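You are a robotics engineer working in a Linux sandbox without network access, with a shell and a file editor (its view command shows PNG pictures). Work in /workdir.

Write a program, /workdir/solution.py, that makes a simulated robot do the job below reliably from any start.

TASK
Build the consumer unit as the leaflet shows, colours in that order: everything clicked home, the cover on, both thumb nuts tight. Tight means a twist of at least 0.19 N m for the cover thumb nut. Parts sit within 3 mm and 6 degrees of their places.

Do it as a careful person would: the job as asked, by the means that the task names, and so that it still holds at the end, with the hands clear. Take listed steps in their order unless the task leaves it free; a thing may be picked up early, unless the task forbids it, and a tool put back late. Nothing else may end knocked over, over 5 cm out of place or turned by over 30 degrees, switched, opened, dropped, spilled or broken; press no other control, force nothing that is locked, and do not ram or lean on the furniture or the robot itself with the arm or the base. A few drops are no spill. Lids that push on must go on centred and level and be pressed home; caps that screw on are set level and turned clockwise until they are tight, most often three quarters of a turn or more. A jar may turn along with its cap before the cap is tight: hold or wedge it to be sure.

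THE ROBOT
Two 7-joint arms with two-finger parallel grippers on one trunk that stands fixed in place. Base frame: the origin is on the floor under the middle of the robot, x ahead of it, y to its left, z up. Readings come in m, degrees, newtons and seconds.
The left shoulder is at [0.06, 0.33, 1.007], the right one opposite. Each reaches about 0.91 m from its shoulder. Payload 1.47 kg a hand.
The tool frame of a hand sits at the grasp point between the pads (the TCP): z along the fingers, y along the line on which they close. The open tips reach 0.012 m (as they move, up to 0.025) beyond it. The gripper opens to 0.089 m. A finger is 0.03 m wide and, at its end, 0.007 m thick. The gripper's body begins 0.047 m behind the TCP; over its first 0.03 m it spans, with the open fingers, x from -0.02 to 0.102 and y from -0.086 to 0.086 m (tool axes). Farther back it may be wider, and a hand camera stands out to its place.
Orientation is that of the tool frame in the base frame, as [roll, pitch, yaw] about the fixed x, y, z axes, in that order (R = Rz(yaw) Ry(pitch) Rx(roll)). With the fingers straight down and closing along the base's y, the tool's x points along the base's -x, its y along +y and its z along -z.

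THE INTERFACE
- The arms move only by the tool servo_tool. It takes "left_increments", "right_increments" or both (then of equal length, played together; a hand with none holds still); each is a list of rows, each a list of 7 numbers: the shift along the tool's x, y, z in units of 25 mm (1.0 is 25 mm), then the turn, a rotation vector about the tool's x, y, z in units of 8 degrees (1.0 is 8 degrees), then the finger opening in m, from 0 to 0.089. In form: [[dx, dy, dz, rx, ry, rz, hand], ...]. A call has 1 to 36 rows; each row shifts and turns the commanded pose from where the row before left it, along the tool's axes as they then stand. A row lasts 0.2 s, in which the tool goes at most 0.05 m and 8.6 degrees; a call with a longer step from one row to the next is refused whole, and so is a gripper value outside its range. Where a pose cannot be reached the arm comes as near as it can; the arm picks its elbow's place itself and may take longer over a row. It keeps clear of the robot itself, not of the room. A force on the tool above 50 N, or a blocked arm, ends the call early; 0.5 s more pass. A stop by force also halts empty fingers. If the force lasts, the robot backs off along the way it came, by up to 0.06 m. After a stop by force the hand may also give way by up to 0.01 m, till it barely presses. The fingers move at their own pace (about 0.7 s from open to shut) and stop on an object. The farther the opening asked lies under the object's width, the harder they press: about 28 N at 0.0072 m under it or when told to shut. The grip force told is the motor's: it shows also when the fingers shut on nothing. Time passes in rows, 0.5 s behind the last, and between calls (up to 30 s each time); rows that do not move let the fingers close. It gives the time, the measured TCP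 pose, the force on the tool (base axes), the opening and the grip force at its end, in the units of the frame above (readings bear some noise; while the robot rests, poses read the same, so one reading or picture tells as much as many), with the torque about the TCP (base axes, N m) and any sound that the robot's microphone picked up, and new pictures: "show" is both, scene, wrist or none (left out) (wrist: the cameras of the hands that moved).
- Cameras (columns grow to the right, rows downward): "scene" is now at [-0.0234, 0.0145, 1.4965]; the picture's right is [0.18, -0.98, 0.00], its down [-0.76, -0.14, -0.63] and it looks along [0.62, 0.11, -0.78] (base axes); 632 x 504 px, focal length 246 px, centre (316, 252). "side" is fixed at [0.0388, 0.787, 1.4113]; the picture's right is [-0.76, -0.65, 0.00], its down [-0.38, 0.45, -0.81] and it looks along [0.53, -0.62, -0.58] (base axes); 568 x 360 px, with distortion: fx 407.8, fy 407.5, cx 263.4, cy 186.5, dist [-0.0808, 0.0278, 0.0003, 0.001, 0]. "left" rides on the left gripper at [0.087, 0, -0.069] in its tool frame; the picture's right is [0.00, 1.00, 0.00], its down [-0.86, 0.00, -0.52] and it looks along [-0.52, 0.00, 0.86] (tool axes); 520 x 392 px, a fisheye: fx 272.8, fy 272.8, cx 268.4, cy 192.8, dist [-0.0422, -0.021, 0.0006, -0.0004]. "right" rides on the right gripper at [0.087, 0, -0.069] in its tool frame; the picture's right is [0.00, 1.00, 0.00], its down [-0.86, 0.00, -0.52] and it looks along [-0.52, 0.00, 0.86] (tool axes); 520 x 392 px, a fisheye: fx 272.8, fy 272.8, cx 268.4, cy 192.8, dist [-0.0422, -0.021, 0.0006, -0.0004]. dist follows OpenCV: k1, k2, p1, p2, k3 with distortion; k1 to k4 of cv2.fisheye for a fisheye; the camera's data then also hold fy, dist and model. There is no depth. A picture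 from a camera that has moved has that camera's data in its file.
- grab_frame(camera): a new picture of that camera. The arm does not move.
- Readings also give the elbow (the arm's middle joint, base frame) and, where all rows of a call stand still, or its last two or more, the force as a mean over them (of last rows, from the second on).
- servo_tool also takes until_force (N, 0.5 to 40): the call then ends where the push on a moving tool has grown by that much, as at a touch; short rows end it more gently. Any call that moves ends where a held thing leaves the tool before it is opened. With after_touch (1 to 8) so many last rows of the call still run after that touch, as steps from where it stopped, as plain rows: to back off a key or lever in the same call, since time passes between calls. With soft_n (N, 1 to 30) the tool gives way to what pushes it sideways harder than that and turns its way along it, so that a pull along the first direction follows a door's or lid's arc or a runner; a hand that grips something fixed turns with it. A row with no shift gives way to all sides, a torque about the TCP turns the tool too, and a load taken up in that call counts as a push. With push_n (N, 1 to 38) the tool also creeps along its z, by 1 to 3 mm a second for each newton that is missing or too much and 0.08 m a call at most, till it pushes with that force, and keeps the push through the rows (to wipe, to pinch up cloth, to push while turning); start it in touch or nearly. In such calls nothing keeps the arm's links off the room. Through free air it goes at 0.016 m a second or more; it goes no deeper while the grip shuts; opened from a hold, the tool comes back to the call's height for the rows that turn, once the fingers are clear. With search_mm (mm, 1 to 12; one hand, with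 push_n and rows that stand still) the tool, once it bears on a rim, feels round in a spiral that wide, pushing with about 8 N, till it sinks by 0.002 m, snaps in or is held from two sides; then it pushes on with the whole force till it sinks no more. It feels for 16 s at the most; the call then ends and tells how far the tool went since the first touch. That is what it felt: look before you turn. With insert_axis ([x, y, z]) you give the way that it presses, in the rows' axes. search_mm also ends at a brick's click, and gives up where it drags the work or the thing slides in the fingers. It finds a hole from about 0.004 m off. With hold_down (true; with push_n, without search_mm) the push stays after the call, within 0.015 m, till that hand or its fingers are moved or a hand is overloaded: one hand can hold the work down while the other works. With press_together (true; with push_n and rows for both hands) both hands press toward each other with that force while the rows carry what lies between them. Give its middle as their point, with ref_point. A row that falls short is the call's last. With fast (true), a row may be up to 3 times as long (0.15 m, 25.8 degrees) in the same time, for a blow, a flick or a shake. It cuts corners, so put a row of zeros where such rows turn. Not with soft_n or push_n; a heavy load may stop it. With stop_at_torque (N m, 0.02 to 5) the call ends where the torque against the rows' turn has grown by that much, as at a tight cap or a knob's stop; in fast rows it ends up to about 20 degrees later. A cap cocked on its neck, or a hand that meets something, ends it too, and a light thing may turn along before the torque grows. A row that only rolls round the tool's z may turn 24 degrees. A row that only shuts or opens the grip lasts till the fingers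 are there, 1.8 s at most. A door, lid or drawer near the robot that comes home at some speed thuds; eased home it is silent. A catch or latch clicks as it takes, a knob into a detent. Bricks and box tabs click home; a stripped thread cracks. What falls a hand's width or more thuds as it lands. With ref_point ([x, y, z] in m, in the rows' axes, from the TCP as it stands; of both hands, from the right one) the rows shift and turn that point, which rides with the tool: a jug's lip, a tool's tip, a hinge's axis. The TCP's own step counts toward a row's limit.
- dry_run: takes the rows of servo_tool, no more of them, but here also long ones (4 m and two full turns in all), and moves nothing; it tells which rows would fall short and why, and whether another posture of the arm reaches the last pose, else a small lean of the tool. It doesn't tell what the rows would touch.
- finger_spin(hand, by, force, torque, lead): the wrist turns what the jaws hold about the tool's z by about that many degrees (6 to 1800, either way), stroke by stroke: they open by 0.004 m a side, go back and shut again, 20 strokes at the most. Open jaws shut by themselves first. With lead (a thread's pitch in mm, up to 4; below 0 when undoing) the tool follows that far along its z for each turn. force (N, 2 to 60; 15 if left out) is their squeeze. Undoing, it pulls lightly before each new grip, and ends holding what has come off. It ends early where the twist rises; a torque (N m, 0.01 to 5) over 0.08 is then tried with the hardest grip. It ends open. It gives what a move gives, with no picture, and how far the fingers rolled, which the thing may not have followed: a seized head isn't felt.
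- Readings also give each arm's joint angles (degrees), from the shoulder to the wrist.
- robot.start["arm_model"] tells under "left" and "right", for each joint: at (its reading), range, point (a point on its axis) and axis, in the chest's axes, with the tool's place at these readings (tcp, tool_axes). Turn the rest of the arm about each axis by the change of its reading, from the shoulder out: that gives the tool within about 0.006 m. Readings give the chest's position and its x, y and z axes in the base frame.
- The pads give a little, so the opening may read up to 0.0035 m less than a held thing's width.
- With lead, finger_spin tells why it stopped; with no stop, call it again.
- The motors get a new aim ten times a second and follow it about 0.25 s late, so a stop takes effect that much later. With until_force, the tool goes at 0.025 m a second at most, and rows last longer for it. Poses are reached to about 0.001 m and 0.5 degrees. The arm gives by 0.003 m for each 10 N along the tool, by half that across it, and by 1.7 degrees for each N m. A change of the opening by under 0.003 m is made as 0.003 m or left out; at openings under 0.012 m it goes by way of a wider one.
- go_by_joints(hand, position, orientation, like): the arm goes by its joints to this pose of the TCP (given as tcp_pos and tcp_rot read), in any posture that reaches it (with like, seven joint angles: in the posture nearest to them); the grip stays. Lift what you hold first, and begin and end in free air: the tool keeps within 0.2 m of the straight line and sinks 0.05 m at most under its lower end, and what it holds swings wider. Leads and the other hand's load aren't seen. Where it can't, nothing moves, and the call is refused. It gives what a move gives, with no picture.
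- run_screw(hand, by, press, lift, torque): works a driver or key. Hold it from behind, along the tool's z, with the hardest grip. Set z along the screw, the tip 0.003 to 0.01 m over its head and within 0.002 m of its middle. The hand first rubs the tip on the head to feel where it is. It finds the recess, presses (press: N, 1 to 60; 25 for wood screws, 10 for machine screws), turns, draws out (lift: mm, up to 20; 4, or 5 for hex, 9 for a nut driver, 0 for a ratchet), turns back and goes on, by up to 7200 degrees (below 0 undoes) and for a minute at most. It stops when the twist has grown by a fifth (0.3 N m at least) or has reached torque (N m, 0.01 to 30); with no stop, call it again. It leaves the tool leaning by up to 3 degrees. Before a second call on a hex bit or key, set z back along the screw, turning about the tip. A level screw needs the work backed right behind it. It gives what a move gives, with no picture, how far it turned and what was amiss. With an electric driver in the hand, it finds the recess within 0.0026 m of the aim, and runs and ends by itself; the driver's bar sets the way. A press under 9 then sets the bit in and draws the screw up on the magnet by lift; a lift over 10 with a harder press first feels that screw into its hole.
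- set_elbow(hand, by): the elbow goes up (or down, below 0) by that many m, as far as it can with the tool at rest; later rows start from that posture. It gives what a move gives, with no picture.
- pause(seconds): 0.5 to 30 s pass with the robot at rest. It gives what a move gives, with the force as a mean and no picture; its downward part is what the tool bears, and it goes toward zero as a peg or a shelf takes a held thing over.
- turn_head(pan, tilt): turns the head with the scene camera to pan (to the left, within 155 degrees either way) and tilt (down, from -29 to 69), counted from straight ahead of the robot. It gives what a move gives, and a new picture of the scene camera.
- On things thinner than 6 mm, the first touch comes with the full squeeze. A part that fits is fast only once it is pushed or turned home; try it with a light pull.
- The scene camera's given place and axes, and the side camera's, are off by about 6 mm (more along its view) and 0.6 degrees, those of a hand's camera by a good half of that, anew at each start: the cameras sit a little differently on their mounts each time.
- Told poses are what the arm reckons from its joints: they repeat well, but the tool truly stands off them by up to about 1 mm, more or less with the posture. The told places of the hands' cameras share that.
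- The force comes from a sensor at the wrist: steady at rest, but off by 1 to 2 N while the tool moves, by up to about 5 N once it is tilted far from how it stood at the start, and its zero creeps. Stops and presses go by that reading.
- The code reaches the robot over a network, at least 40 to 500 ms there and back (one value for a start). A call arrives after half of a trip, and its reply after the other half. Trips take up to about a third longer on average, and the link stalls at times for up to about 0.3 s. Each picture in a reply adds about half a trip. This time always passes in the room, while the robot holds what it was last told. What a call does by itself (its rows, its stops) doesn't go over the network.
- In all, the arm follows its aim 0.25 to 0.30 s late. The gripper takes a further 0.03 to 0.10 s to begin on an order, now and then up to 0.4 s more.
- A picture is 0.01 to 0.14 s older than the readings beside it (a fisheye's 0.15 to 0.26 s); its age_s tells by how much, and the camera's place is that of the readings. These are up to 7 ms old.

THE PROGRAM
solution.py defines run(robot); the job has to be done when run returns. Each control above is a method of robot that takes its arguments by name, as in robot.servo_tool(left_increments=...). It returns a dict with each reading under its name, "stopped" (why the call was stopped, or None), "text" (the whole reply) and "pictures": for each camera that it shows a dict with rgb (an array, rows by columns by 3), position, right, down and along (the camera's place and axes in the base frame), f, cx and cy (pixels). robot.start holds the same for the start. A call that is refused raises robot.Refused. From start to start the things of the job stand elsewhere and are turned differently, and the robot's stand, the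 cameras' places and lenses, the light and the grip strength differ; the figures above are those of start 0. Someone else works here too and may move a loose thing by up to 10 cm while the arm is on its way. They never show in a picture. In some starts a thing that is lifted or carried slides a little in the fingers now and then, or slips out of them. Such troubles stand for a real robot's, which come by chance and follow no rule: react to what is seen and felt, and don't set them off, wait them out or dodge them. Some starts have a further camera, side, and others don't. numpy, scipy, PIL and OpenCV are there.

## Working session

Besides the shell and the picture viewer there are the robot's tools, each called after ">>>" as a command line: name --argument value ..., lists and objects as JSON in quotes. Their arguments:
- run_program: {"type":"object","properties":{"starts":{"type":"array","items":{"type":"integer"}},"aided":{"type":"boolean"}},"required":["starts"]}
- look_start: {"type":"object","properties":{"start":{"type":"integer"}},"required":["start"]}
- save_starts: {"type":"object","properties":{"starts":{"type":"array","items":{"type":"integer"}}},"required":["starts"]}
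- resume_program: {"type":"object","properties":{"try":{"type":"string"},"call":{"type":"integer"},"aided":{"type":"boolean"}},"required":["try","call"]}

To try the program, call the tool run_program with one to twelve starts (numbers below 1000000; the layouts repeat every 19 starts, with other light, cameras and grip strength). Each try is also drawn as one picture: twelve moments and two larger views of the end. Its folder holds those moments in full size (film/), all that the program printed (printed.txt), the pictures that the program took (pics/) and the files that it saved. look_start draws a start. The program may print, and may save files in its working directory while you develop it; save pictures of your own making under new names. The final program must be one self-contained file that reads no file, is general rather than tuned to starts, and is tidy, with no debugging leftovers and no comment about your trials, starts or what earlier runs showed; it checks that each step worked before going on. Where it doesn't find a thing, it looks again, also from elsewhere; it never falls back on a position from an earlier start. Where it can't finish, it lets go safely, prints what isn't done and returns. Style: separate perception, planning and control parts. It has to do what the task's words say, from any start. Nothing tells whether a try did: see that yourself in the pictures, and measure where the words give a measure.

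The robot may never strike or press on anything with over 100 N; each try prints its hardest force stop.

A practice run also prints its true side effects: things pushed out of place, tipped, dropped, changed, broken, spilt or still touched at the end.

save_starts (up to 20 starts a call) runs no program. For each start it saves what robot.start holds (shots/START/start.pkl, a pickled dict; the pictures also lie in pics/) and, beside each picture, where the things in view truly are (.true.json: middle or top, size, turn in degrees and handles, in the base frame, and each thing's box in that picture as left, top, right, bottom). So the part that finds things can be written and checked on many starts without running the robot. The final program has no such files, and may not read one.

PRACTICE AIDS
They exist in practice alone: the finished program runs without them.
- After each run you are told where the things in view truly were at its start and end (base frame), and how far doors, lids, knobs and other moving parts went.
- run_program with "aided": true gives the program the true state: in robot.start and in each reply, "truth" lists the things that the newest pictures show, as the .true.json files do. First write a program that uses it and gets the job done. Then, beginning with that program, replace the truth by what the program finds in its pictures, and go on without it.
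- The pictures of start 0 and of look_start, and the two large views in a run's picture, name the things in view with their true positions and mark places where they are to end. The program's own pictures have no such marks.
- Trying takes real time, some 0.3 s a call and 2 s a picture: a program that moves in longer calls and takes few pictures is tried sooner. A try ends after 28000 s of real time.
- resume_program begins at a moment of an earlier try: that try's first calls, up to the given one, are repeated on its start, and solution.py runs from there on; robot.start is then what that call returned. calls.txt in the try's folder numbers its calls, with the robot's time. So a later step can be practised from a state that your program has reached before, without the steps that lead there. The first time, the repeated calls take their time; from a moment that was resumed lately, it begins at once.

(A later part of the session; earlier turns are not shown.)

```bash
cd /workdir && for d in runs/02[3-9]* runs/03*; do [ -f $d/log.txt ] && awk -v d=$d '/^#/{h=$0} /left the tool/ && !/TROUBLE/{print d, substr(h,1,110); print "     ", substr($0,1,110); f=1} /found again/&&f{print "     ",$0; f=0}' $d/log.txt; done
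```

```text
runs/024_start19 #1189 t2098 thumb nut r0 [632. -89.] left w23 lean 30/30 roll 93/-11 FINAL tip [ 8.6  0.  11.4] c10.5 cpu1.9
            #1238 servo_tool ['stopped in row 1 (left hand): the held thing left the tool; the commanded pose is now
runs/024_start22 #76 t177 neutral bar r1 [493. 233.] left w24 lean 0/0 roll -55/-48 -> [525. 236.] tip [-0. -4. 12.] c21.4 cpu2
            #86 go_by_joints ['stopped (left hand): the held thing left the tool; the commanded pose is now the meas
         found again #96 neutral bar [481.7 228.1] -> (array([481. , 227.5, 747. ]), 1)
runs/024_start22 #123 t258 neutral bar r0 [515. 230.] left w14 lean 0/0 roll -49/-78 FINAL tip [17.9  0.   8.1] c6.3 cpu0.3
            #132 go_by_joints ['stopped (left hand): the held thing left the tool; the commanded pose is now the mea
         found again #142 neutral bar [583.7 213. ] -> (array([564.7, 225.5, 747. ]), 1)
runs/024_start23 #105 t254 neutral bar r1 [516. -11.] left w80 lean 0/0 roll -123/27 -> [501. -63.] tip [ 0.  -5.4 -3.8] c22.4 
            #115 servo_tool ['stopped in row 1 (left hand): the held thing left the tool; the commanded pose is now 
         found again #127 neutral bar [489.7 -59.8] -> (array([493.3, -61.2, 747. ]), 1)
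runs/024_start23 #273 t595 earth bar r1 [468. 108.] right w80 lean 60/30 roll -1/-90 -> [460. 100.] tip [0.  9.  5.2] c15.8 cpu
            #283 servo_tool ['stopped in row 6 (right hand): the held thing left the tool; the commanded pose is now
         found again #294 earth bar [459.6  99. ] -> (array([436.1,  91.3, 747. ]), 1)
runs/024_start28 #379 t836 earth leakage module r0 [515.  90.] left w45 lean 0/0 roll 43/112 FINAL tip [ 2.9  0.  50. ] c3.5 cp
            #388 servo_tool ['stopped in row 4 (left hand): the held thing left the tool; the commanded pose is now 
         found again #399 earth leakage module [515.   91.3] -> (array([504.5,  99.6, 778.5]), 0)
runs/024_start28 #415 t910 purple breaker r0 [ 635. -258.] right w45 lean 10/10 roll 94/65 FINAL tip [ 8.3  0.  55.4] c7.6 cpu7
            #425 servo_tool ['stopped in row 5 (right hand): the held thing left the tool; the commanded pose is now
         found again #434 purple breaker [ 635.6 -258.2] -> (array([ 640.5, -257.2,  778.5]), 0)
runs/024_start28 #533 t1192 green breaker r0 [ 510. -220.] right w45 lean 0/0 roll 78/66 FINAL tip [13.  0. 50.] c4.2 cpu0.4
            #543 go_by_joints ['stopped (right hand): the held thing left the tool; the commanded pose is now the me
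         found again #552 green breaker [ 510.8 -220.1] -> (array([ 512.3, -221.8,  778.5]), 0)
runs/024_start28 #643 t1393 cover r0 [694. 460.] left w28 lean 20/20 roll 1/45 FINAL tip [131.2  -3.3  39.9] c8.9 cpu0.4
            #651 go_by_joints ['stopped (left hand): the held thing left the tool; the commanded pose is now the mea
         found again #719 cover [695.5  34.8] -> None
runs/025_start41 #314 t727 blue breaker r0 [540. -90.] left w45 lean 0/0 roll 26/-66 FINAL tip [12.4  0.  50. ] c4.1 cpu0.6
            #324 go_by_joints ['stopped (left hand): the held thing left the tool; the commanded pose is now the mea
         found again #344 blue breaker [539.9 -89.9] -> [ 542.2 -102.4  778.5] 0 flat [-0.2 -0.6 -0.5] 0
runs/025_start41 #600 t1344 thumb nut r0 [478. 150.] right w24 lean 30/30 roll -72/14 FINAL tip [10.1  0.   9.7] c10.0 cpu2.3
            #610 servo_tool ['stopped in row 7 (right hand): the held thing left the tool; the commanded pose is now
         found again #629 thumb nut [478.3 148.7] -> [463.2 195.9 746.9] 2 flat [159.8   9.1  69.1] 0
runs/025_start47 #168 t419 earth bar r1 [490.  70.] left w24 lean 0/0 roll -54/102 -> [552.  87.] tip [-0.  -4.  12.2] c23.4 cp
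            #178 go_by_joints ['stopped (left hand): the held thing left the tool; the commanded pose is now the mea
         found again #199 earth bar [544.   78.1] -> [534.4  86.7 747. ] 1 flat [-0.4 -0.7 -0. ] 90
runs/025_start47 #394 t981 earth leakage module r0 [540.  90.] left w45 lean 0/0 roll 27/112 FINAL tip [ 3.7  0.  50. ] c3.5 cp
            #403 servo_tool ['stopped in row 3 (left hand): the held thing left the tool; the commanded pose is now 
         found again #422 earth leakage module [539.   90.9] -> [538.   85.7 778.5] 0 flat [-1.  -0.7 -0.5] 0
runs/025_start47 #422 t1043 earth leakage module r0 [538.  86.] left w45 lean 0/0 roll 37/112 FINAL tip [ 3.7  0.  55.7] c3.7 c
            #431 go_by_joints ['stopped (left hand): the held thing left the tool; the commanded pose is now the mea
         found again #530 earth leakage module [608.7  77.5] -> None
runs/027_start64 #210 t413 main switch r0 [630. 220.] left w45 lean 0/0 roll -94/-67 FINAL tip [ 0.  0. 50.] c3.2 cpu1.2
            #219 servo_tool ['stopped in row 5 (left hand): the held thing left the tool; the commanded pose is now 
         found again #236 main switch [629.8 218.5] -> [631.5 220.1 778.5] 0 flat [-0.5 -0.1 -0.5] 0
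runs/027_start64 #324 t663 purple breaker r0 [ 598. -299.] right w45 lean 0/0 roll 99/61 FINAL tip [12.4  0.  50. ] c3.8 cpu1.2
            #334 servo_tool ['stopped in row 5 (right hand): the held thing left the tool; the commanded pose is now
         found again #351 purple breaker [ 597.1 -299. ] -> [ 596.8 -298.5  778.5] 0 flat [ 0.2 -0.5 -0.5] 0
runs/027_start64 #418 t863 green breaker r0 [ 572. -233.] right w45 lean 0/0 roll 75/67 FINAL tip [12.4  0.  50. ] c3.8 cpu1.5
            #426 servo_tool ['stopped in row 2 (right hand): the held thing left the tool; the commanded pose is now
         found again #443 green breaker [ 571.1 -232.4] -> [ 571.4 -233.1  778.5] 0 flat [-0.4  0.1 -0.5] 0
runs/027_start64 #475 t992 cover r0 [775. 353.] left w28 lean 20/20 roll -127/53 FINAL tip [131.2  -8.8  31.1] c9.0 cpu0.9
            #564 servo_tool ['heard: thud', 'stopped in row 5 (left hand): the held thing left the tool; the command
         found again #581 cover [774.4 353.6] -> [768.6 383.1 761. ] 0 flat [ 0.4 -0.1 -0. ] 0
runs/027_start64 #637 t1309 thumb nut r0 [ 444. -115.] left w24 lean 0/0 roll 49/-51 FINAL tip [0.  0.  4.5] c3.8 cpu3.7
            #647 servo_tool ['stopped in row 4 (left hand): the held thing left the tool; the commanded pose is now 
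         found again #665 thumb nut [ 444.3 -116.3] -> [442.1 -77.1 746.9] 2 flat [ 33.9 328.1   0.1] 0
runs/027_start67 #673 t1443 blanking plate r0 [ 480. -349.] right w28 lean 0/0 roll -40/69 FINAL tip [-8.7  0.  11.5] c4.3 cpu0
            #683 go_by_joints ['stopped (right hand): the held thing left the tool; the commanded pose is now the me
         found again #702 blanking plate [ 597.8 -213.1] -> [ 505.4 -262.   749.8] 2 flat [ 227.6 -120.     0.2] 0
runs/027_start69 #43 t88 cable grommet r0 [537. -88.] left w27 lean 0/0 roll 41/25 FINAL tip [4.1 0.  9.2] c4.4 cpu1.9
            #52 go_by_joints ['stopped (left hand): the held thing left the tool; the commanded pose is now the meas
         found again #71 cable grommet [620.1  62.7] -> [584.    3.3 751. ] 0 flat [-1.   0.7  2. ] 54
runs/027_start69 #783 t1777 blanking plate r0 [ 547. -396.] right w28 lean 0/0 roll 78/67 FINAL tip [-8.7  0.  11.5] c4.5 cpu1.
            #793 go_by_joints ['stopped (right hand): the held thing left the tool; the commanded pose is now the me
         found again #812 blanking plate [ 646.8 -259.8] -> [ 635.7 -306.7  749.8] 0 flat [ 186.3 -108.3    0.2] 0
runs/027_start70 #429 t897 cover r0 [630. 540.] left w28 lean 0/0 roll -117/30 FINAL tip [131.2 -10.   25.8] c4.0 cpu0.1
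            #438 servo_tool ['stopped in row 5 (left hand): the held thing left the tool; the commanded pose is now 
         found again #455 cover [629.8 539.4] -> [632.  540.4 761. ] 0 flat [-0.  -0.4 -0. ] 0
runs/027_start71 #201 t480 main switch r2 [ 685. -322.] right w82 lean 30/60 roll -62/-1 -> [495. 110.] tip [-6.9  0.  28.3] c1
            #210 servo_tool ['stopped in row 5 (right hand): the held thing left the tool; the commanded pose is now
         found again #227 main switch [ 685.5 -322.6] -> [ 685.5 -353.6  757.7] 2 flat [-0.5  0.6  0.3] 90
runs/028_start73 #106 t257 neutral bar r0 [715. 350.] left w14 lean 0/0 roll -17/-80 FINAL tip [0. 0. 8.] c3.6 cpu0.6
            #114 servo_tool ['stopped in row 2 (left hand): the held thing left the tool; the commanded pose is now 
         found again #133 neutral bar [714.5 349.3] -> [707.5 323.8 747. ] 1 flat [-0.5  0.2 -0. ] 90
runs/028_start73 #133 t316 neutral bar r1 [711. 336.] left w80 lean 30/60 roll -75/19 -> [455. 190.] tip [-0.   4.1 10.3] c17.4
            #143 go_by_joints ['stopped (left hand): the held thing left the tool; the commanded pose is now the mea
         found again #160 neutral bar [559.6 228.9] -> [689.3 111.5 757.9] 1 [-0.1, 0.98, -0.18] [ 0.7 -0.5  2.1] 100
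runs/028_start75 #490 t1014 earth leakage module r0 [540. 355.] left w45 lean 0/0 roll -18/99 FINAL tip [ 3.7  0.  50. ] c3.4 c
            #519 servo_tool ['stopped in row 1 (left hand): the held thing left the tool; the commanded pose is now 
         found again #560 earth leakage module [540. 355.] -> [540.8 355.9 778.5] 0 flat [-0.8  0.1 -0.5] 0
runs/028_start75 #780 t1672 earth leakage module r0 [540. 356.] left w45 lean 0/0 roll -3/-81 FINAL tip [ 3.7  0.  61.3] c3.9 c
            #822 servo_tool ['stopped in row 1 (left hand): the held thing left the tool; the commanded pose is now 
runs/028_start75 #824 t1780 purple breaker r0 [512. -23.] left w45 lean 0/0 roll -86/-77 FINAL tip [12.4  0.  50. ] c3.8 cpu1.4
            #825 servo_tool ['stopped in row 2 (left hand): the held thing left the tool; the commanded pose is now 
         found again #1289 blanking plate [570. -90.] -> [570.3 -88.8 749.8] 0 flat [ 0.7 -0.2  0.2] 0
runs/028_start76 #284 t678 earth leakage module r0 [540.  90.] left w45 lean 0/0 roll 27/104 FINAL tip [ 3.7  0.  50. ] c3.4 cp
            #316 servo_tool ['stopped in row 1 (left hand): the held thing left the tool; the commanded pose is now 
         found again #800 blanking plate [ 491.7 -360.7] -> [ 491.6 -360.5  749.8] 0 flat [157.4   8.5   0.2] 0
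runs/028_start78 #196 t390 main switch r2 [ 812. -160.] right w45 lean 45/45 roll 8/50 -> [540.   0.] tip [14.5  0.  56.6] c11.
            #206 servo_tool ['stopped in row 5 (right hand): the held thing left the tool; the commanded pose is now
         found again #226 main switch [ 811.7 -159.2] -> [ 751.7 -165.9  757.6] 2 flat [ 0.3 -0.1  0.4] 90
runs/028_start78 #348 t692 earth leakage module r0 [540.   0.] left w45 lean 0/0 roll 35/112 FINAL tip [ 3.7  0.  50. ] c3.5 cp
            #357 servo_tool ['stopped in row 4 (left hand): the held thing left the tool; the commanded pose is now 
         found again #376 earth leakage module [536.8  -1.3] -> [530.1  -2.9 778.5] 0 flat [-0.1 -0.1 -0.5] 0
runs/028_start80 #250 t561 main switch r0 [490. -60.] left w45 lean 0/0 roll 27/113 FINAL tip [ 0.  0. 50.] c3.3 cpu0.9
            #282 servo_tool ['stopped in row 1 (left hand): the held thing left the tool; the commanded pose is now 
runs/028_start80 #284 t643 surge module r0 [ 532. -171.] right w45 lean 0/0 roll -3/-123 FINAL tip [12.4  0.  50. ] c4.5 cpu0.8
            #285 servo_tool ['stopped in row 2 (left hand): the held thing left the tool; the commanded pose is now 
         found again #360 surge module [480.  85.] -> [477.7  84.5 773.8] 0 flat [ 0.3 -0.5  0.2] 0
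runs/028_start80 #360 t815 surge module r0 [478.  84.] left w45 lean 0/0 roll 59/-64 FINAL tip [12.4  0.  50. ] c3.8 cpu0.4
            #390 servo_tool ['heard: snap', 'stopped in row 1 (left hand): the held thing left the tool; the command
         found again #452 earth leakage module [ 640. -545.] -> [ 639.9 -544.9  778.5] 0 flat [ 0.1 -1.1 -0.5] 0
runs/030_start77 #715 t1681 blanking plate r0 [ 744. -432.] right w28 lean 0/0 roll -31/68 FINAL tip [-8.7  0.  11.5] c4.5 cpu0
            #726 go_by_joints ['stopped (right hand): the held thing left the tool; the commanded pose is now the me
         found again #744 blanking plate [ 727.4 -173.5] -> [ 760.5 -191.8  748.6] 1 flat [-0.5 -0.2  0.4] 90
runs/030_start78 #43 t81 cable grommet r0 [588. 199.] left w27 lean 0/0 roll -46/25 FINAL tip [-4.1  0.   9.2] c4.4 cpu2.0
            #51 servo_tool ['stopped in row 5 (left hand): the held thing left the tool; the commanded pose is now t
         found again #72 cable grommet [587.2 198.3] -> [624.2 209.9 751. ] 0 flat [0.8 1.1 0. ] 180
runs/030_start78 #546 t1207 cable grommet r0 [623. 216.] left w27 lean 0/0 roll 99/31 FINAL tip [-4.1  0.   9.2] c4.4 cpu0.9
            #565 go_by_joints ['stopped (left hand): the held thing left the tool; the commanded pose is now the mea
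         found again #584 cable grommet [629.5 172. ] -> [631.2 136.4 758.3] 0 [-0.0, -0.0, 1.0] [0.8 0.6 1.7] 169
runs/030_start78 #651 t1445 cable grommet r0 [629. 270.] left w27 lean 0/0 roll 51/31 FINAL tip [-4.1  0.   9.2] c4.4 cpu1.0
            #658 servo_tool ['heard: thud', 'stopped in row 6 (left hand): the held thing left the tool; the command
         found again #675 cable grommet [629.7 270.8] -> [628.3 261.3 751. ] 0 flat [ 0.7 -0.3  2. ] 137
runs/032_start78 #118 t241 earth bar r1 [505. -44.] left w24 lean 0/0 roll 31/-56 -> [553.  -0.] tip [-0.  -4.  12.2] c24.0 cpu
            #128 go_by_joints ['stopped (left hand): the held thing left the tool; the commanded pose is now the mea
         found again #151 earth bar [553.1  -0.3] -> [540.7  -4.6 747. ] 1 flat [ 1.3 -0.4 -0. ] 90
runs/032_start78 #287 t576 earth leakage module r2 [ 638. -341.] right w45 lean 45/45 roll 3/54 -> [540.   0.] tip [-5.6  0.  6
            #304 go_by_joints ['heard: thud', 'stopped (right hand): the held thing left the tool; the commanded pos
         found again #323 earth leakage module [540.    0.4] -> [517.2  -8.5 757.7] 1 flat [0.8 0.5 0.3] 90
runs/032_start78 #356 t732 purple breaker r0 [ 636. -232.] right w45 lean 10/10 roll 97/65 FINAL tip [12.   0.  49.8] c7.4 cpu7
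            #365 servo_tool ['stopped in row 5 (right hand): the held thing left the tool; the commanded pose is now
         found again #382 purple breaker [ 635.7 -232.7] -> [ 639.8 -231.3  778.5] 0 flat [ 0.2  0.3 -0.5] 0
runs/032_start78 #447 t954 green breaker r0 [ 526. -240.] right w45 lean 0/0 roll 80/64 FINAL tip [12.4  0.  50. ] c4.6 cpu1.2
            #455 servo_tool ['stopped in row 3 (right hand): the held thing left the tool; the commanded pose is now
         found again #472 green breaker [ 526.4 -239.8] -> [ 535.2 -285.4  748.8] 1 flat [-0.2  0.4  0.2] 90
runs/032_start78 #486 t1044 green breaker r1 [ 541. -247.] right w82 lean 30/60 roll -61/4 -> [ 625. -255.] tip [-1.4  0.  24. 
            #498 go_by_joints ['stopped (right hand): the held thing left the tool; the commanded pose is now the me
         found again #515 green breaker [ 621.2 -253.2] -> [ 571.5 -278.5  748.8] 2 flat [0.5 0.5 0.2] 90
runs/032_start78 #695 t1484 thumb nut r0 [780. 280.] left w24 lean 10/10 roll 5/35 -> [540.  90.] tip [3.1 0.  4.1] c14.6 cpu1.
            #704 servo_tool ['stopped in row 6 (left hand): the held thing left the tool; the commanded pose is now 
         found again #722 thumb nut [780.8 279.8] -> [763.3 321.2 746.9] 2 flat [0.7 0.8 0.1] 180
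runs/032_start81 #61 t142 cable grommet r0 [797.  32.] left w27 lean 30/30 roll 13/-92 -> [715. 295.] tip [-8.7  0.   9.4] c11.
            #73 go_by_joints ['stopped (left hand): the held thing left the tool; the commanded pose is now the meas
         found again #92 cable grommet [781.8 143.2] -> [828.8 112.7 752.5] 2 [-0.68, 0.0, -0.73] [0.2 2.3 0.5] 137
runs/032_start81 #247 t544 main switch r0 [ 704. -127.] left w45 lean 20/20 roll 39/-98 FINAL tip [-14.3   0.   50.9] c9.3 cpu3
            #255 servo_tool ['stopped in row 7 (left hand): the held thing left the tool; the commanded pose is now 
         found again #272 main switch [ 704.4 -128.7] -> [ 693.3 -159.7  757.6] 2 flat [ 0.7 -0.3  0.4] 90
runs/032_start81 #310 t691 surge module r2 [ 718. -385.] right w82 lean 0/0 roll 3/101 -> [ 720. -489.] tip [-6.9  0.  32.2] c1
            #317 servo_tool ['stopped in row 1 (right hand): the held thing left the tool; the commanded pose is now
         found again #335 surge module [ 717.6 -384.7] -> [ 747.4 -383.6  748.8] 1 flat [ 0.6 -0.4  0.2] 90
runs/032_start83 #95 t202 neutral bar r1 [546. 164.] left w80 lean 60/30 roll -10/79 -> [535. 195.] tip [0.  7.6 5.5] c13.8 cpu
            #110 go_by_joints ['stopped (left hand): the held thing left the tool; the commanded pose is now the mea
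         found again #130 neutral bar [526.2 191.5] -> [542.3 174.9 747. ] 1 flat [ 0.7  0.1 -0. ] 90
runs/032_start83 #340 t701 purple breaker r0 [ 461. -201.] right w45 lean 0/0 roll 44/62 FINAL tip [12.4  0.  50. ] c3.8 cpu0.4
            #349 go_by_joints ['stopped (right hand): the held thing left the tool; the commanded pose is now the me
         found again #369 purple breaker [592.2 -83.4] -> [605.5 -59.  774.8] 2 [0.99, 0.0, 0.11] [0.5 0.  1.2] 83
runs/032_start84 #176 t341 main switch r1 [ 587. -515.] right w82 lean 30/60 roll -40/-13 -> [465.   0.] tip [ 6.4  0.  12.7] c
            #188 go_by_joints ['stopped (right hand): the held thing left the tool; the commanded pose is now the me
         found again #208 main switch [588.4 -17.8] -> [610.9  53.6 781.3] 1 [-0.91, -0.41, -0.07] [ 0.1 -0.6  0.7] 94
runs/032_start85 #185 t408 main switch r2 [ 891. -360.] right w45 lean 45/45 roll 13/77 -> [540.  90.] tip [-2.8  0.  61.2] c11
            #196 go_by_joints ['heard: thud, thud', 'stopped (right hand): the held thing left the tool; the command
         found again #295 main switch [546.   82.7] -> None
runs/032_start87 #141 t309 earth bar r1 [512. -87.] right w80 lean 30/60 roll -3/-13 -> [540. -90.] tip [-0.   2.7 12.7] c20.3 
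            #151 servo_tool ['stopped in row 7 (right hand): the held thing left the tool; the commanded pose is now
         found again #171 earth bar [513.2 -87.1] -> [565.1 -65.3 747. ] 1 flat [ 0.9  0.3 -0. ] 90
runs/032_start87 #171 t374 earth bar r1 [576. -59.] right w80 lean 60/30 roll 1/98 -> [540.   0.] tip [0.  8.4 6.9] c19.6 cpu3.
            #184 servo_tool ['stopped in row 2 (right hand): the held thing left the tool; the commanded pose is now
         found again #205 earth bar [540.5  -0.2] -> [540.2  -0.  752.6] 0 flat [-0.2  0.  -0.6] 0
runs/032_start87 #289 t638 surge module r0 [540. -90.] left w45 lean 0/0 roll 42/115 FINAL tip [12.4  0.  50. ] c4.4 cpu0.9
            #299 go_by_joints ['stopped (left hand): the held thing left the tool; the commanded pose is now the mea
         found again #320 surge module [540.1 -90.2] -> [539.2 -92.2 773.8] 0 flat [-0.2  0.2  0.2] 0
runs/032_start87 #388 t861 purple breaker r0 [ 628. -285.] right w45 lean 0/0 roll 104/64 FINAL tip [12.4  0.  50. ] c4.7 cpu0.
            #396 servo_tool ['stopped in row 6 (right hand): the held thing left the tool; the commanded pose is now
         found again #413 purple breaker [ 627.4 -285.2] -> [ 644.  -287.1  778.5] 0 flat [-0.   1.1 -0.5] 0
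runs/032_start87 #565 t1228 thumb nut r0 [521. 210.] left w24 lean 0/0 roll 15/-53 FINAL tip [0.  0.  4.5] c3.8 cpu2.7
            #574 servo_tool ['stopped in row 4 (left hand): the held thing left the tool; the commanded pose is now 
         found again #592 thumb nut [520.5 209.8] -> [521.1 210.2 746.8] 0 [0.01, -0.03, 1.0] [72.9 10.8  0.2] 0
runs/032_start88 #202 t423 main switch r2 [554. -85.] left w45 lean 45/45 roll 114/-77 -> [540. -90.] tip [-2.8  0.  61.2] c10.
            #212 servo_tool ['stopped in row 6 (left hand): the held thing left the tool; the commanded pose is now 
         found again #231 main switch [553.5 -86.5] -> [495.9 -94.3 757.6] 2 flat [ 1.1 -0.7  0.4] 90
runs/032_start88 #250 t529 main switch r0 [540. -90.] left w45 lean 0/0 roll 41/107 FINAL tip [ 0.  0. 50.] c3.2 cpu1.1
            #258 servo_tool ['stopped in row 2 (left hand): the held thing left the tool; the commanded pose is now 
         found again #277 main switch [539.2 -91.3] -> [558.5 -95.3 768.8] 2 [0.95, -0.0, 0.32] [ 0.5 -0.7  0.2] 71
runs/032_start88 #322 t697 surge module r2 [ 719. -382.] right w45 lean 45/45 roll 114/65 -> [540. -90.] tip [ 4.3  0.  54.4] c
            #332 servo_tool ['heard: thud', 'stopped in row 12 (right hand): the held thing left the tool; the comma
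         found again #349 surge module [ 718.8 -382.2] -> [ 694.7 -401.   748.8] 2 flat [ 0.3 -1.   0.2] 90
runs/032_start89 #251 t521 surge module r0 [450. 175.] left w45 lean 0/0 roll -23/-77 FINAL tip [12.4  0.  50. ] c3.8 cpu0.8
            #260 servo_tool ['stopped in row 5 (left hand): the held thing left the tool; the commanded pose is now 
         found again #280 surge module [448.3 175.9] -> [457.3 126.6 756.4] 1 [-0.97, 0.0, 0.25] [0.7 0.4 0.6] 75
runs/032_start89 #508 t1166 blue breaker r0 [ 746. -188.] right w45 lean 10/10 roll 58/59 FINAL tip [12.   0.  49.8] c6.7 cpu0.
            #519 go_by_joints ['stopped (right hand): the held thing left the tool; the commanded pose is now the me
         found again #539 blue breaker [658.6  75.6] -> [799.3  52.5 748.8] 1 flat [0.7 0.5 0.2] 90
```

```bash
cd /workdir && sed -n 183,200p runs/032_start85/calls.txt | cut -c1-260; ls runs/032_start85 runs/032_start85/film | head -40; cat runs/032_start85/printed.txt
```

```text
183 402.9 s servo_tool
184 408.0 s servo_tool
185 414.8 s servo_tool
186 417.6 s go_by_joints
187 420.4 s go_by_joints
188 421.6 s servo_tool
189 422.9 s servo_tool
190 424.0 s servo_tool
191 425.6 s go_by_joints
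192 428.6 s servo_tool
193 430.0 s servo_tool
194 432.8 s servo_tool
195 436.7 s go_by_joints
196 437.9 s servo_tool
197 439.1 s servo_tool
198 443.1 s go_by_joints
199 444.6 s servo_tool
200 445.8 s servo_tool
runs/032_start85:
calls.txt
film
film.png
log.txt
pics
printed.txt
shots.pkl
solution.py
states.pkl

runs/032_start85/film:
00_0s.png
01_35s.png
02_57s.png
03_126s.png
04_180s.png
05_227s.png
06_324s.png
07_403s.png
08_571s.png
09_803s.png
10_891s.png
11_1039s.png
Stopped, as the main switch could not be brought to its place. Not fitted: main switch, surge module, earth leakage module, purple breaker, purple breaker, blue breaker, yellow breaker, green breaker, green breaker, cover, thumb nut, thumb nut, blanking plate, blanking plate
```

```bash
cd /workdir && cat src/a_geometry.py && sed -n 150,305p src/d_search.py
```

```text
"""Assembles a consumer unit with a two-armed robot.

The file has five parts: geometry and part models, perception, planning, control, and the job itself.
Lengths are in millimetres, angles in degrees and poses are 4 x 4 matrices in the robot's base frame.
"""
import contextlib
import itertools
import re
from dataclasses import dataclass
from functools import lru_cache

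import cv2
import numpy as np
from scipy.spatial.transform import Rotation

# ======================================================================================================
# Geometry
# ======================================================================================================

X, Y, Z = np.eye(3)


def shift(x=0.0, y=0.0, z=0.0):
    pose = np.eye(4)
    pose[:3, 3] = x, y, z
    return pose


def turn(axis, degrees=1.0):
    pose = np.eye(4)
    pose[:3, :3] = Rotation.from_rotvec(np.asarray(axis, float) * degrees, degrees=True).as_matrix()
    return pose


def nudge(values):
    """The pose given by a shift (first three values) and a rotation vector (last three)."""
    return shift(*values[:3]) @ turn(values[3:])


def pose_from(position, axes):
    """A pose from a position and nearly orthogonal axes (columns)."""
    u, _, vt = np.linalg.svd(axes)
    pose = shift(*position)
    pose[:3, :3] = u @ vt
    return pose


def invert(pose):
    return np.linalg.inv(pose)


def carry(pose, points):
    """Points given in the frame of a pose, in the frame that the pose is given in."""
    return points @ np.swapaxes(pose[..., :3, :3], -1, -2) + pose[..., None, :3, 3]


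def dot(a, b):
    return np.einsum('...i,...i', a, b)


def unit(vectors):
    return vectors / (np.linalg.norm(vectors, axis=-1, keepdims=True) + 1e-12)


def rotation_vector(pose):
    return Rotation.from_matrix(pose[..., :3, :3]).as_rotvec(degrees=True)


def apart(a, b):
    """Distance and angle between two poses."""
    between = invert(a) @ b
    return np.linalg.norm(between[:3, 3]), np.linalg.norm(rotation_vector(between))


def raised(pose, height):
    return shift(z=height) @ pose


def spun(pose, degrees):
    """A pose turned about the vertical through its own origin."""
    return shift(*pose[:3, 3]) @ turn(Z, degrees) @ shift(*-pose[:3, 3]) @ pose


def in_batches(function, items, size):
    """A function of a long array, worked out piece by piece to spare memory."""
    return np.concatenate([function(items[first:first + size]) for first in range(0, max(len(items), 1), size)])


def grid(*axes):
    return np.stack(np.meshgrid(*axes, indexing='ij'), -1).reshape(-1, len(axes))


class Solid:
    """A convex solid of one colour between two parallel polygons with matching corners."""

    def __init__(self, lower, upper, colour):
        self.lower, self.upper, self.colour = np.array(lower, float), np.array(upper, float), colour
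        self.corners = np.vstack([self.lower, self.upper])
        self.centre = self.corners.mean(0)
        self.radius = np.linalg.norm(self.corners - self.centre, axis=1).max()
        rim = np.roll(self.lower, -1, 0) - self.lower
        cap = np.cross(rim[0], rim[1])
        normals = unit(np.vstack([np.cross(rim, self.upper - self.lower), cap, cap]))
        anchors = np.vstack([self.lower, self.lower[0], self.upper[0]])
        self.normals = normals * np.sign(((anchors - self.centre) * normals).sum(1))[:, None]
        self.offsets = (self.normals * anchors).sum(1)

    def moved(self, pose):
        return Solid(carry(pose, self.lower), carry(pose, self.upper), self.colour)

    def edges(self):
        pairs = [(ring, np.roll(ring, -1, 0)) for ring in (self.lower, self.upper)] + [(self.lower, self.upper)]
        return [edge for starts, ends in pairs for edge in zip(starts, ends)]

    def contains(self, points, margin=0.0):
        return (points @ self.normals.T < self.offsets + margin).all(-1)

    def cast(self, origins, rays):
        """Distance along each ray to the solid (infinite where it misses) and the normal there."""
        speed = self.normals @ rays.T
        speed[np.abs(speed) < 1e-9] = 1e-9
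        reach = (self.offsets[:, None] - self.normals @ np.atleast_2d(origins).T) / speed
        entering = np.where(speed < 0, reach, -np.inf)
        entry, leave = entering.max(0), np.where(speed > 0, reach, np.inf).min(0)
        return np.where((entry < leave) & (entry > 0), entry, np.inf), self.normals[entering.argmax(0)]


def box(xs, ys, zs, colour):
    """A box from its three ranges; a single number stands for the range from minus that to plus that."""
    (x0, x1), (y0, y1) = ((-r, r) if np.isscalar(r) else r for r in (xs, ys))
    return Solid(*([(x0, y0, z), (x1, y0, z), (x1, y1, z), (x0, y1, z)] for z in zs), colour)


def drum(radii, zs, colour, at=(0, 0)):
    """An upright cylinder, or a cone's frustum if two radii are given."""
    angles = np.arange(16) * np.pi / 8
    circle = np.c_[np.cos(angles), np.sin(angles)] * 1.013
    rings = [np.c_[circle * r + at, np.full(16, z)] for r, z in zip(np.broadcast_to(radii, 2), zs)]
    return Solid(*rings, colour)


def frame_of(outer, inner, zs, colour):
    """Four boxes round a rectangular opening; both rectangles are given as (x0, x1, y0, y1)."""
    (x0, x1, y0, y1), (u0, u1, v0, v1) = outer, inner
    return [box((x0, x1), (y0, v0), zs, colour), box((x0, x1), (v1, y1), zs, colour),
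            box((x0, u0), (y0, y1), zs, colour), box((u1, x1), (y0, y1), zs, colour)]


class Shape:
    """A union of solids."""

    def __init__(self, solids):
        self.solids = solids
        self.corners = np.vstack([solid.corners for solid in solids])
        self.centre = (self.corners.min(0) + self.corners.max(0)) / 2
        self.radius = np.linalg.norm(self.corners - self.centre, axis=1).max()

    @lru_cache(maxsize=None)
    def edge_samples(self, spacing):
        """Points on the edges and the edges' directions there."""
        points, directions = [], []
        for start, end in (edge for solid in self.solids for edge in solid.edges()):
            length = np.linalg.norm(end - start)
            if length > 0.8:
                count = max(1, round(length / spacing))
                points.append(start + np.outer((np.arange(count) + 0.5) / count, end - start))
                directions.append(np.tile((end - start) / length, (count, 1)))
        return np.vstack(points), np.vstack(directions)

    def contains(self, points, margin=0.0):
        return np.any([solid.contains(points, margin) for solid in self.solids], 0)

    def cast(self, origin, rays):
        """Distance, colour and normal of the first surface on each ray from one origin."""
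        depth, colour, normal = np.full(len(rays), np.inf), np.zeros(len(rays), int), np.zeros((len(rays), 3))
        near = rays_towards(self, origin, rays)
        near_rays = rays[near]
        for solid in self.solids if len(near) else ():
            aimed = near[rays_towards(solid, origin, near_rays)]
            distance, facing = solid.cast(origin, rays[aimed])
            first = distance < depth[aimed] - 1e-6
            hit = aimed[first]
            depth[hit], colour[hit], normal[hit] = distance[first], solid.colour, facing[first]
        return depth, colour, normal


def rays_towards(body, origin, rays):
    """Indices of the rays that meet a body's bounding sphere."""
    offset = body.centre - origin
    beyond = offset @ offset - body.radius ** 2
    return np.flatnonzero(rays @ offset > np.sqrt(beyond)) if beyond > 0 else np.arange(len(rays))

        seeds = [(strength, rest, spot) for rest in range(1 + len(kind.tilts))
                 for strength, spot in self.seeds(kind, rest, area, 5)]
        for strength, rest, spot in sorted(seeds, key=lambda seed: -seed[0]):
            if candidates and max(c[0] for c in candidates) > 0.6 and strength < 0.6 * max(s[0] for s in seeds):
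                break
            views = best_views(self.views, np.append(spot, self.level + 20), 5)
            slack = 0.6 * kind.shape.radius
            candidates.append((*self.match(kind, rest, np.array([spot - slack, spot + slack]), views), views))
        best = (0, None)
        for score, pose, views in sorted(candidates, key=lambda c: -c[0])[:4]:
            if score > max(best[0], 0.1):
                thing = Thing(kind, pose)
                share, count = fit_standing(thing, views[:4], self.known, COARSE[2:] * 2 + FINE)
                if count > 10 and score * share > best[0]:
                    best = score * share, thing.pose
        return best


@lru_cache(maxsize=None)
def surface(kind):
    """Points on the faces of a kind that can be seen, from its middle, with their normals and colours."""
    chance, shape, found = np.random.default_rng(0), kind.shape, []
    for eye in shape.centre + 5 * shape.radius * unit(chance.normal(size=(200, 3))):
        rays = unit(chance.uniform(shape.corners.min(0), shape.corners.max(0), (2, 3)) - eye)
        found += [(eye + depth * ray - shape.centre, normal, colour)
                  for ray, depth, colour, normal in zip(rays, *shape.cast(eye, rays)) if np.isfinite(depth)]
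    return [np.array(column[:220]) for column in zip(*found)]


class FallenSearch:
    """Looks for a part that may lie any way up and on top of anything, by trying and improving many poses.

    The poses that it tries are those of the part's middle.
    """

    def __init__(self, kind, views, known, level):
        self.kind, self.views, self.known, self.level = kind, views, known, level
        self.relief, self.chance = Relief(known), np.random.default_rng(0)
        self.points, self.normals, colours = surface(kind)
        self.colours, self.paints = np.unique(colours, return_inverse=True)
        self.weights = np.where(colours == WHITE, 0.4, 1.0)
        self.outline = kind.shape.edge_samples(kind.shape.radius / 3)[0] - kind.shape.centre
        self.outline = self.outline[::1 + len(self.outline) // 150]
        self.maps = [self.gains(view) for view in views]

    def gains(self, view):
        """For every other pixel: the distance of the known things, and how much better each colour explains it."""
        rows, columns = (np.arange(0.5, size, 2) for size in view.clear.shape)
        pixels = grid(rows, columns)[:, ::-1]
        depth, colour, normal, _ = (a.reshape(len(rows), len(columns), -1) for a in view.render(self.known, pixels))
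        pixels = pixels.reshape(len(rows), -1, 2)
        features, faces = view.features(pixels), (2 * colour + (normal[..., 2:] > 0.8))[..., 0]
        explained = likeness(features, TABLE)
        for face in np.unique(faces):
            near = cv2.dilate((faces == face).astype(np.uint8), np.ones((3, 3), np.uint8))
            explained = np.maximum(explained, near * likeness(features, face // 2, face % 2))
        gains = [[np.maximum(likeness(features, colour, on_top), likeness(features, DULLED.get(colour, colour), on_top))
                  - explained for on_top in (False, True)] for colour in self.colours]
        return depth[..., 0], np.array(gains) * view.shows(pixels)

    def evidence(self, points, normals, paints):
        """The mean gain over the views for bits of surface, each weighed by how squarely it faces the view."""
        total = 0
        for view, (depth, gains) in zip(self.views, self.maps):
            offset, pixels = view.eye - points, view.pixels(points) / 2
            distance = np.sqrt(dot(offset, offset))
            rows, columns = (pixels[..., 1 - i].clip(0, depth.shape[i] - 1).astype(int) for i in (0, 1))
            facing = np.maximum(dot(normals, offset), 0) / distance * (distance < depth[rows, columns] + 3)
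            total = total + facing * gains[paints, (normals[..., 2] > 0.8).astype(int), rows, columns]
        return total / len(self.views)

    def gaps(self, poses):
        """How far each pose hovers over what is known, and how far it is above the table."""
        points = carry(poses, self.outline)
        return self.relief.headroom(points, 2), points[..., 2].min(-1) - self.level

    def scores(self, poses):
        over_things, over_table = self.gaps(poses)
        misfit = np.maximum(np.minimum(over_things, over_table), np.maximum(-over_table, 0))
        normals = self.normals @ poses[..., :3, :3].swapaxes(-1, -2)
        gain = self.evidence(carry(poses, self.points), normals, self.paints) @ self.weights / self.weights.sum()
        return 4 * np.maximum(gain, 0) / (1 + (misfit / (3 + self.kind.shape.radius / 12)) ** 2)

    def shaken(self, poses, distance, angles):
        """Some poses, each shifted and turned by chance; angles are the spreads about the three axes of the room."""
        moved, size = poses.copy(), poses.shape[:-2]
        turns = Rotation.from_rotvec(self.chance.normal(0, angles, (*size, 3)).reshape(-1, 3), degrees=True)
        moved[..., :3, :3] = turns.as_matrix().reshape(*size, 3, 3) @ poses[..., :3, :3]
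        moved[..., :3, 3] += self.chance.normal(0, distance, (*size, 3))
        return moved

    def first_guesses(self, area, last, freedom):
        """Poses that put the part's telling colour where that shows up, and poses near its last one."""
        paint, heights = np.bincount(self.paints, self.weights ** 4).argmax(), np.arange(4, 80, 8)
        spots = grid(*(np.arange(area[0][i], area[1][i], 4) for i in (0, 1)), heights[heights < 2 * self.kind.shape.radius])
        spots[:, 2] += np.maximum(self.relief.heights(spots, 2), self.level)
        odds = np.maximum(self.evidence(spots, unit(np.tile(X + 5 * Z, (len(spots), 1))), paint), 1e-3) ** 4
        poses = self.shaken(self.chance.choice(SIX_WAYS_UP, 6000), 0, freedom * [30, 30, 200])
        marks = self.chance.choice(self.points[self.paints == paint], len(poses))
        poses[:, :3, 3] = self.chance.choice(spots, len(poses), p=odds / odds.sum()) - dot(poses[:, :3, :3], marks[:, None])
        if freedom.all():
            poses[:2000] = self.shaken(np.tile(last @ shift(*self.kind.shape.centre), (2000, 1, 1)), 15, 6)
        poses[:, 2, 3] -= in_batches(lambda some: np.minimum(*self.gaps(some)), poses, 300)
        return poses

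    def improved(self, poses, freedom):
        """The best poses that some guesses lead to, as far as they differ from each other."""
        radius, distinct = self.kind.shape.radius, []
        poses = poses[np.argsort(-in_batches(self.scores, poses, 300))[:80]]
        for reach in np.geomspace(1, 0.15, 16):
            trials = self.shaken(poses[:, None].repeat(12, 1), reach * (2 + radius / 25), freedom * reach * min(15, 600 / radius))
            trials[:, 0] = poses
            poses = trials[np.arange(len(poses)), self.scores(trials).argmax(1)]
        for pose in poses[np.argsort(-self.scores(poses))]:
            twins = alike(self.kind, pose)
            if all(np.linalg.norm((twins - other)[:, :3] * [15, 15, 15, 1], axis=(1, 2)).min() > 9 for other in distinct):
                distinct.append(pose)
        return distinct

    def fitted(self, start, freedom):
        """How well the edges and colours bear out a pose once it is fitted, and the part's pose then."""
        thing, centred = Thing(self.kind), shift(*self.kind.shape.centre)

        def apply(values):
            thing.pose = shift(*start[:3, 3]) @ nudge(values) @ shift(*-start[:3, 3]) @ start @ invert(centred)

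        contours = fit(thing, self.views[:4], self.known, apply, [5, 5, 5, *(8 * freedom + 1e-3)], COARSE[1:] * 2 + FINE)
        sharp = np.concatenate([contour.sharp(thing.pose) for contour in contours] + [[False]])
        return support(contours, thing.pose)[0] * sharp.mean() * self.scores(thing.pose @ centred), thing.pose

    def find(self, area, last):
        """The likeliest pose of the part in an area, and its score. To lie level is likelier than to lean."""
        found = []
        for freedom, odds in ((Z, 1.0), (np.ones(3), 0.7)):
            for start in self.improved(self.first_guesses(area, last, freedom), freedom)[:6]:
                score, pose = self.fitted(start, freedom)
                found.append((odds * score, pose))
        score, pose = max(found, key=lambda item: item[0])
        return score, self.settled_grommet(pose) if self.kind is GROMMET and score > 0.1 else pose

    def settled_grommet(self, rough):
        """A grommet's outline is much alike however it lies, so each tilt in which it can rest is tried.

        The odds make up for its edges that do not show, black on black. A dark ring shows round its upturned foot.
        """
        middle, found = GROMMET.shape.centre, []
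        for tilt, odds in ((0, 1.0), (55, 1.15), (90, 1.6), (137, 1.8)):
            for yaw in range(0, 360 if tilt else 1, 30):
                score, pose = self.fitted(shift(*carry(rough, middle)[0]) @ turn(Z, yaw) @ turn(Y, tilt), Z)
                found.append((odds * score, pose))
        pose = max(found, key=lambda item: item[0])[1]
        top, ring = carry(pose, middle) + middle, alike(GROMMET, np.eye(4))[:, :3, 0]
        rim, centre = ([np.median(sample(view.rgb, view.pixels(top + radius * ring))) for view in self.views]
                       for radius in (11, 3))
        upturned = pose[2, 2] > 0.95 and np.median(np.divide(rim, centre)) < 0.8
        return pose @ shift(*middle) @ turn(Y, 180 * upturned) @ shift(*-middle)
```

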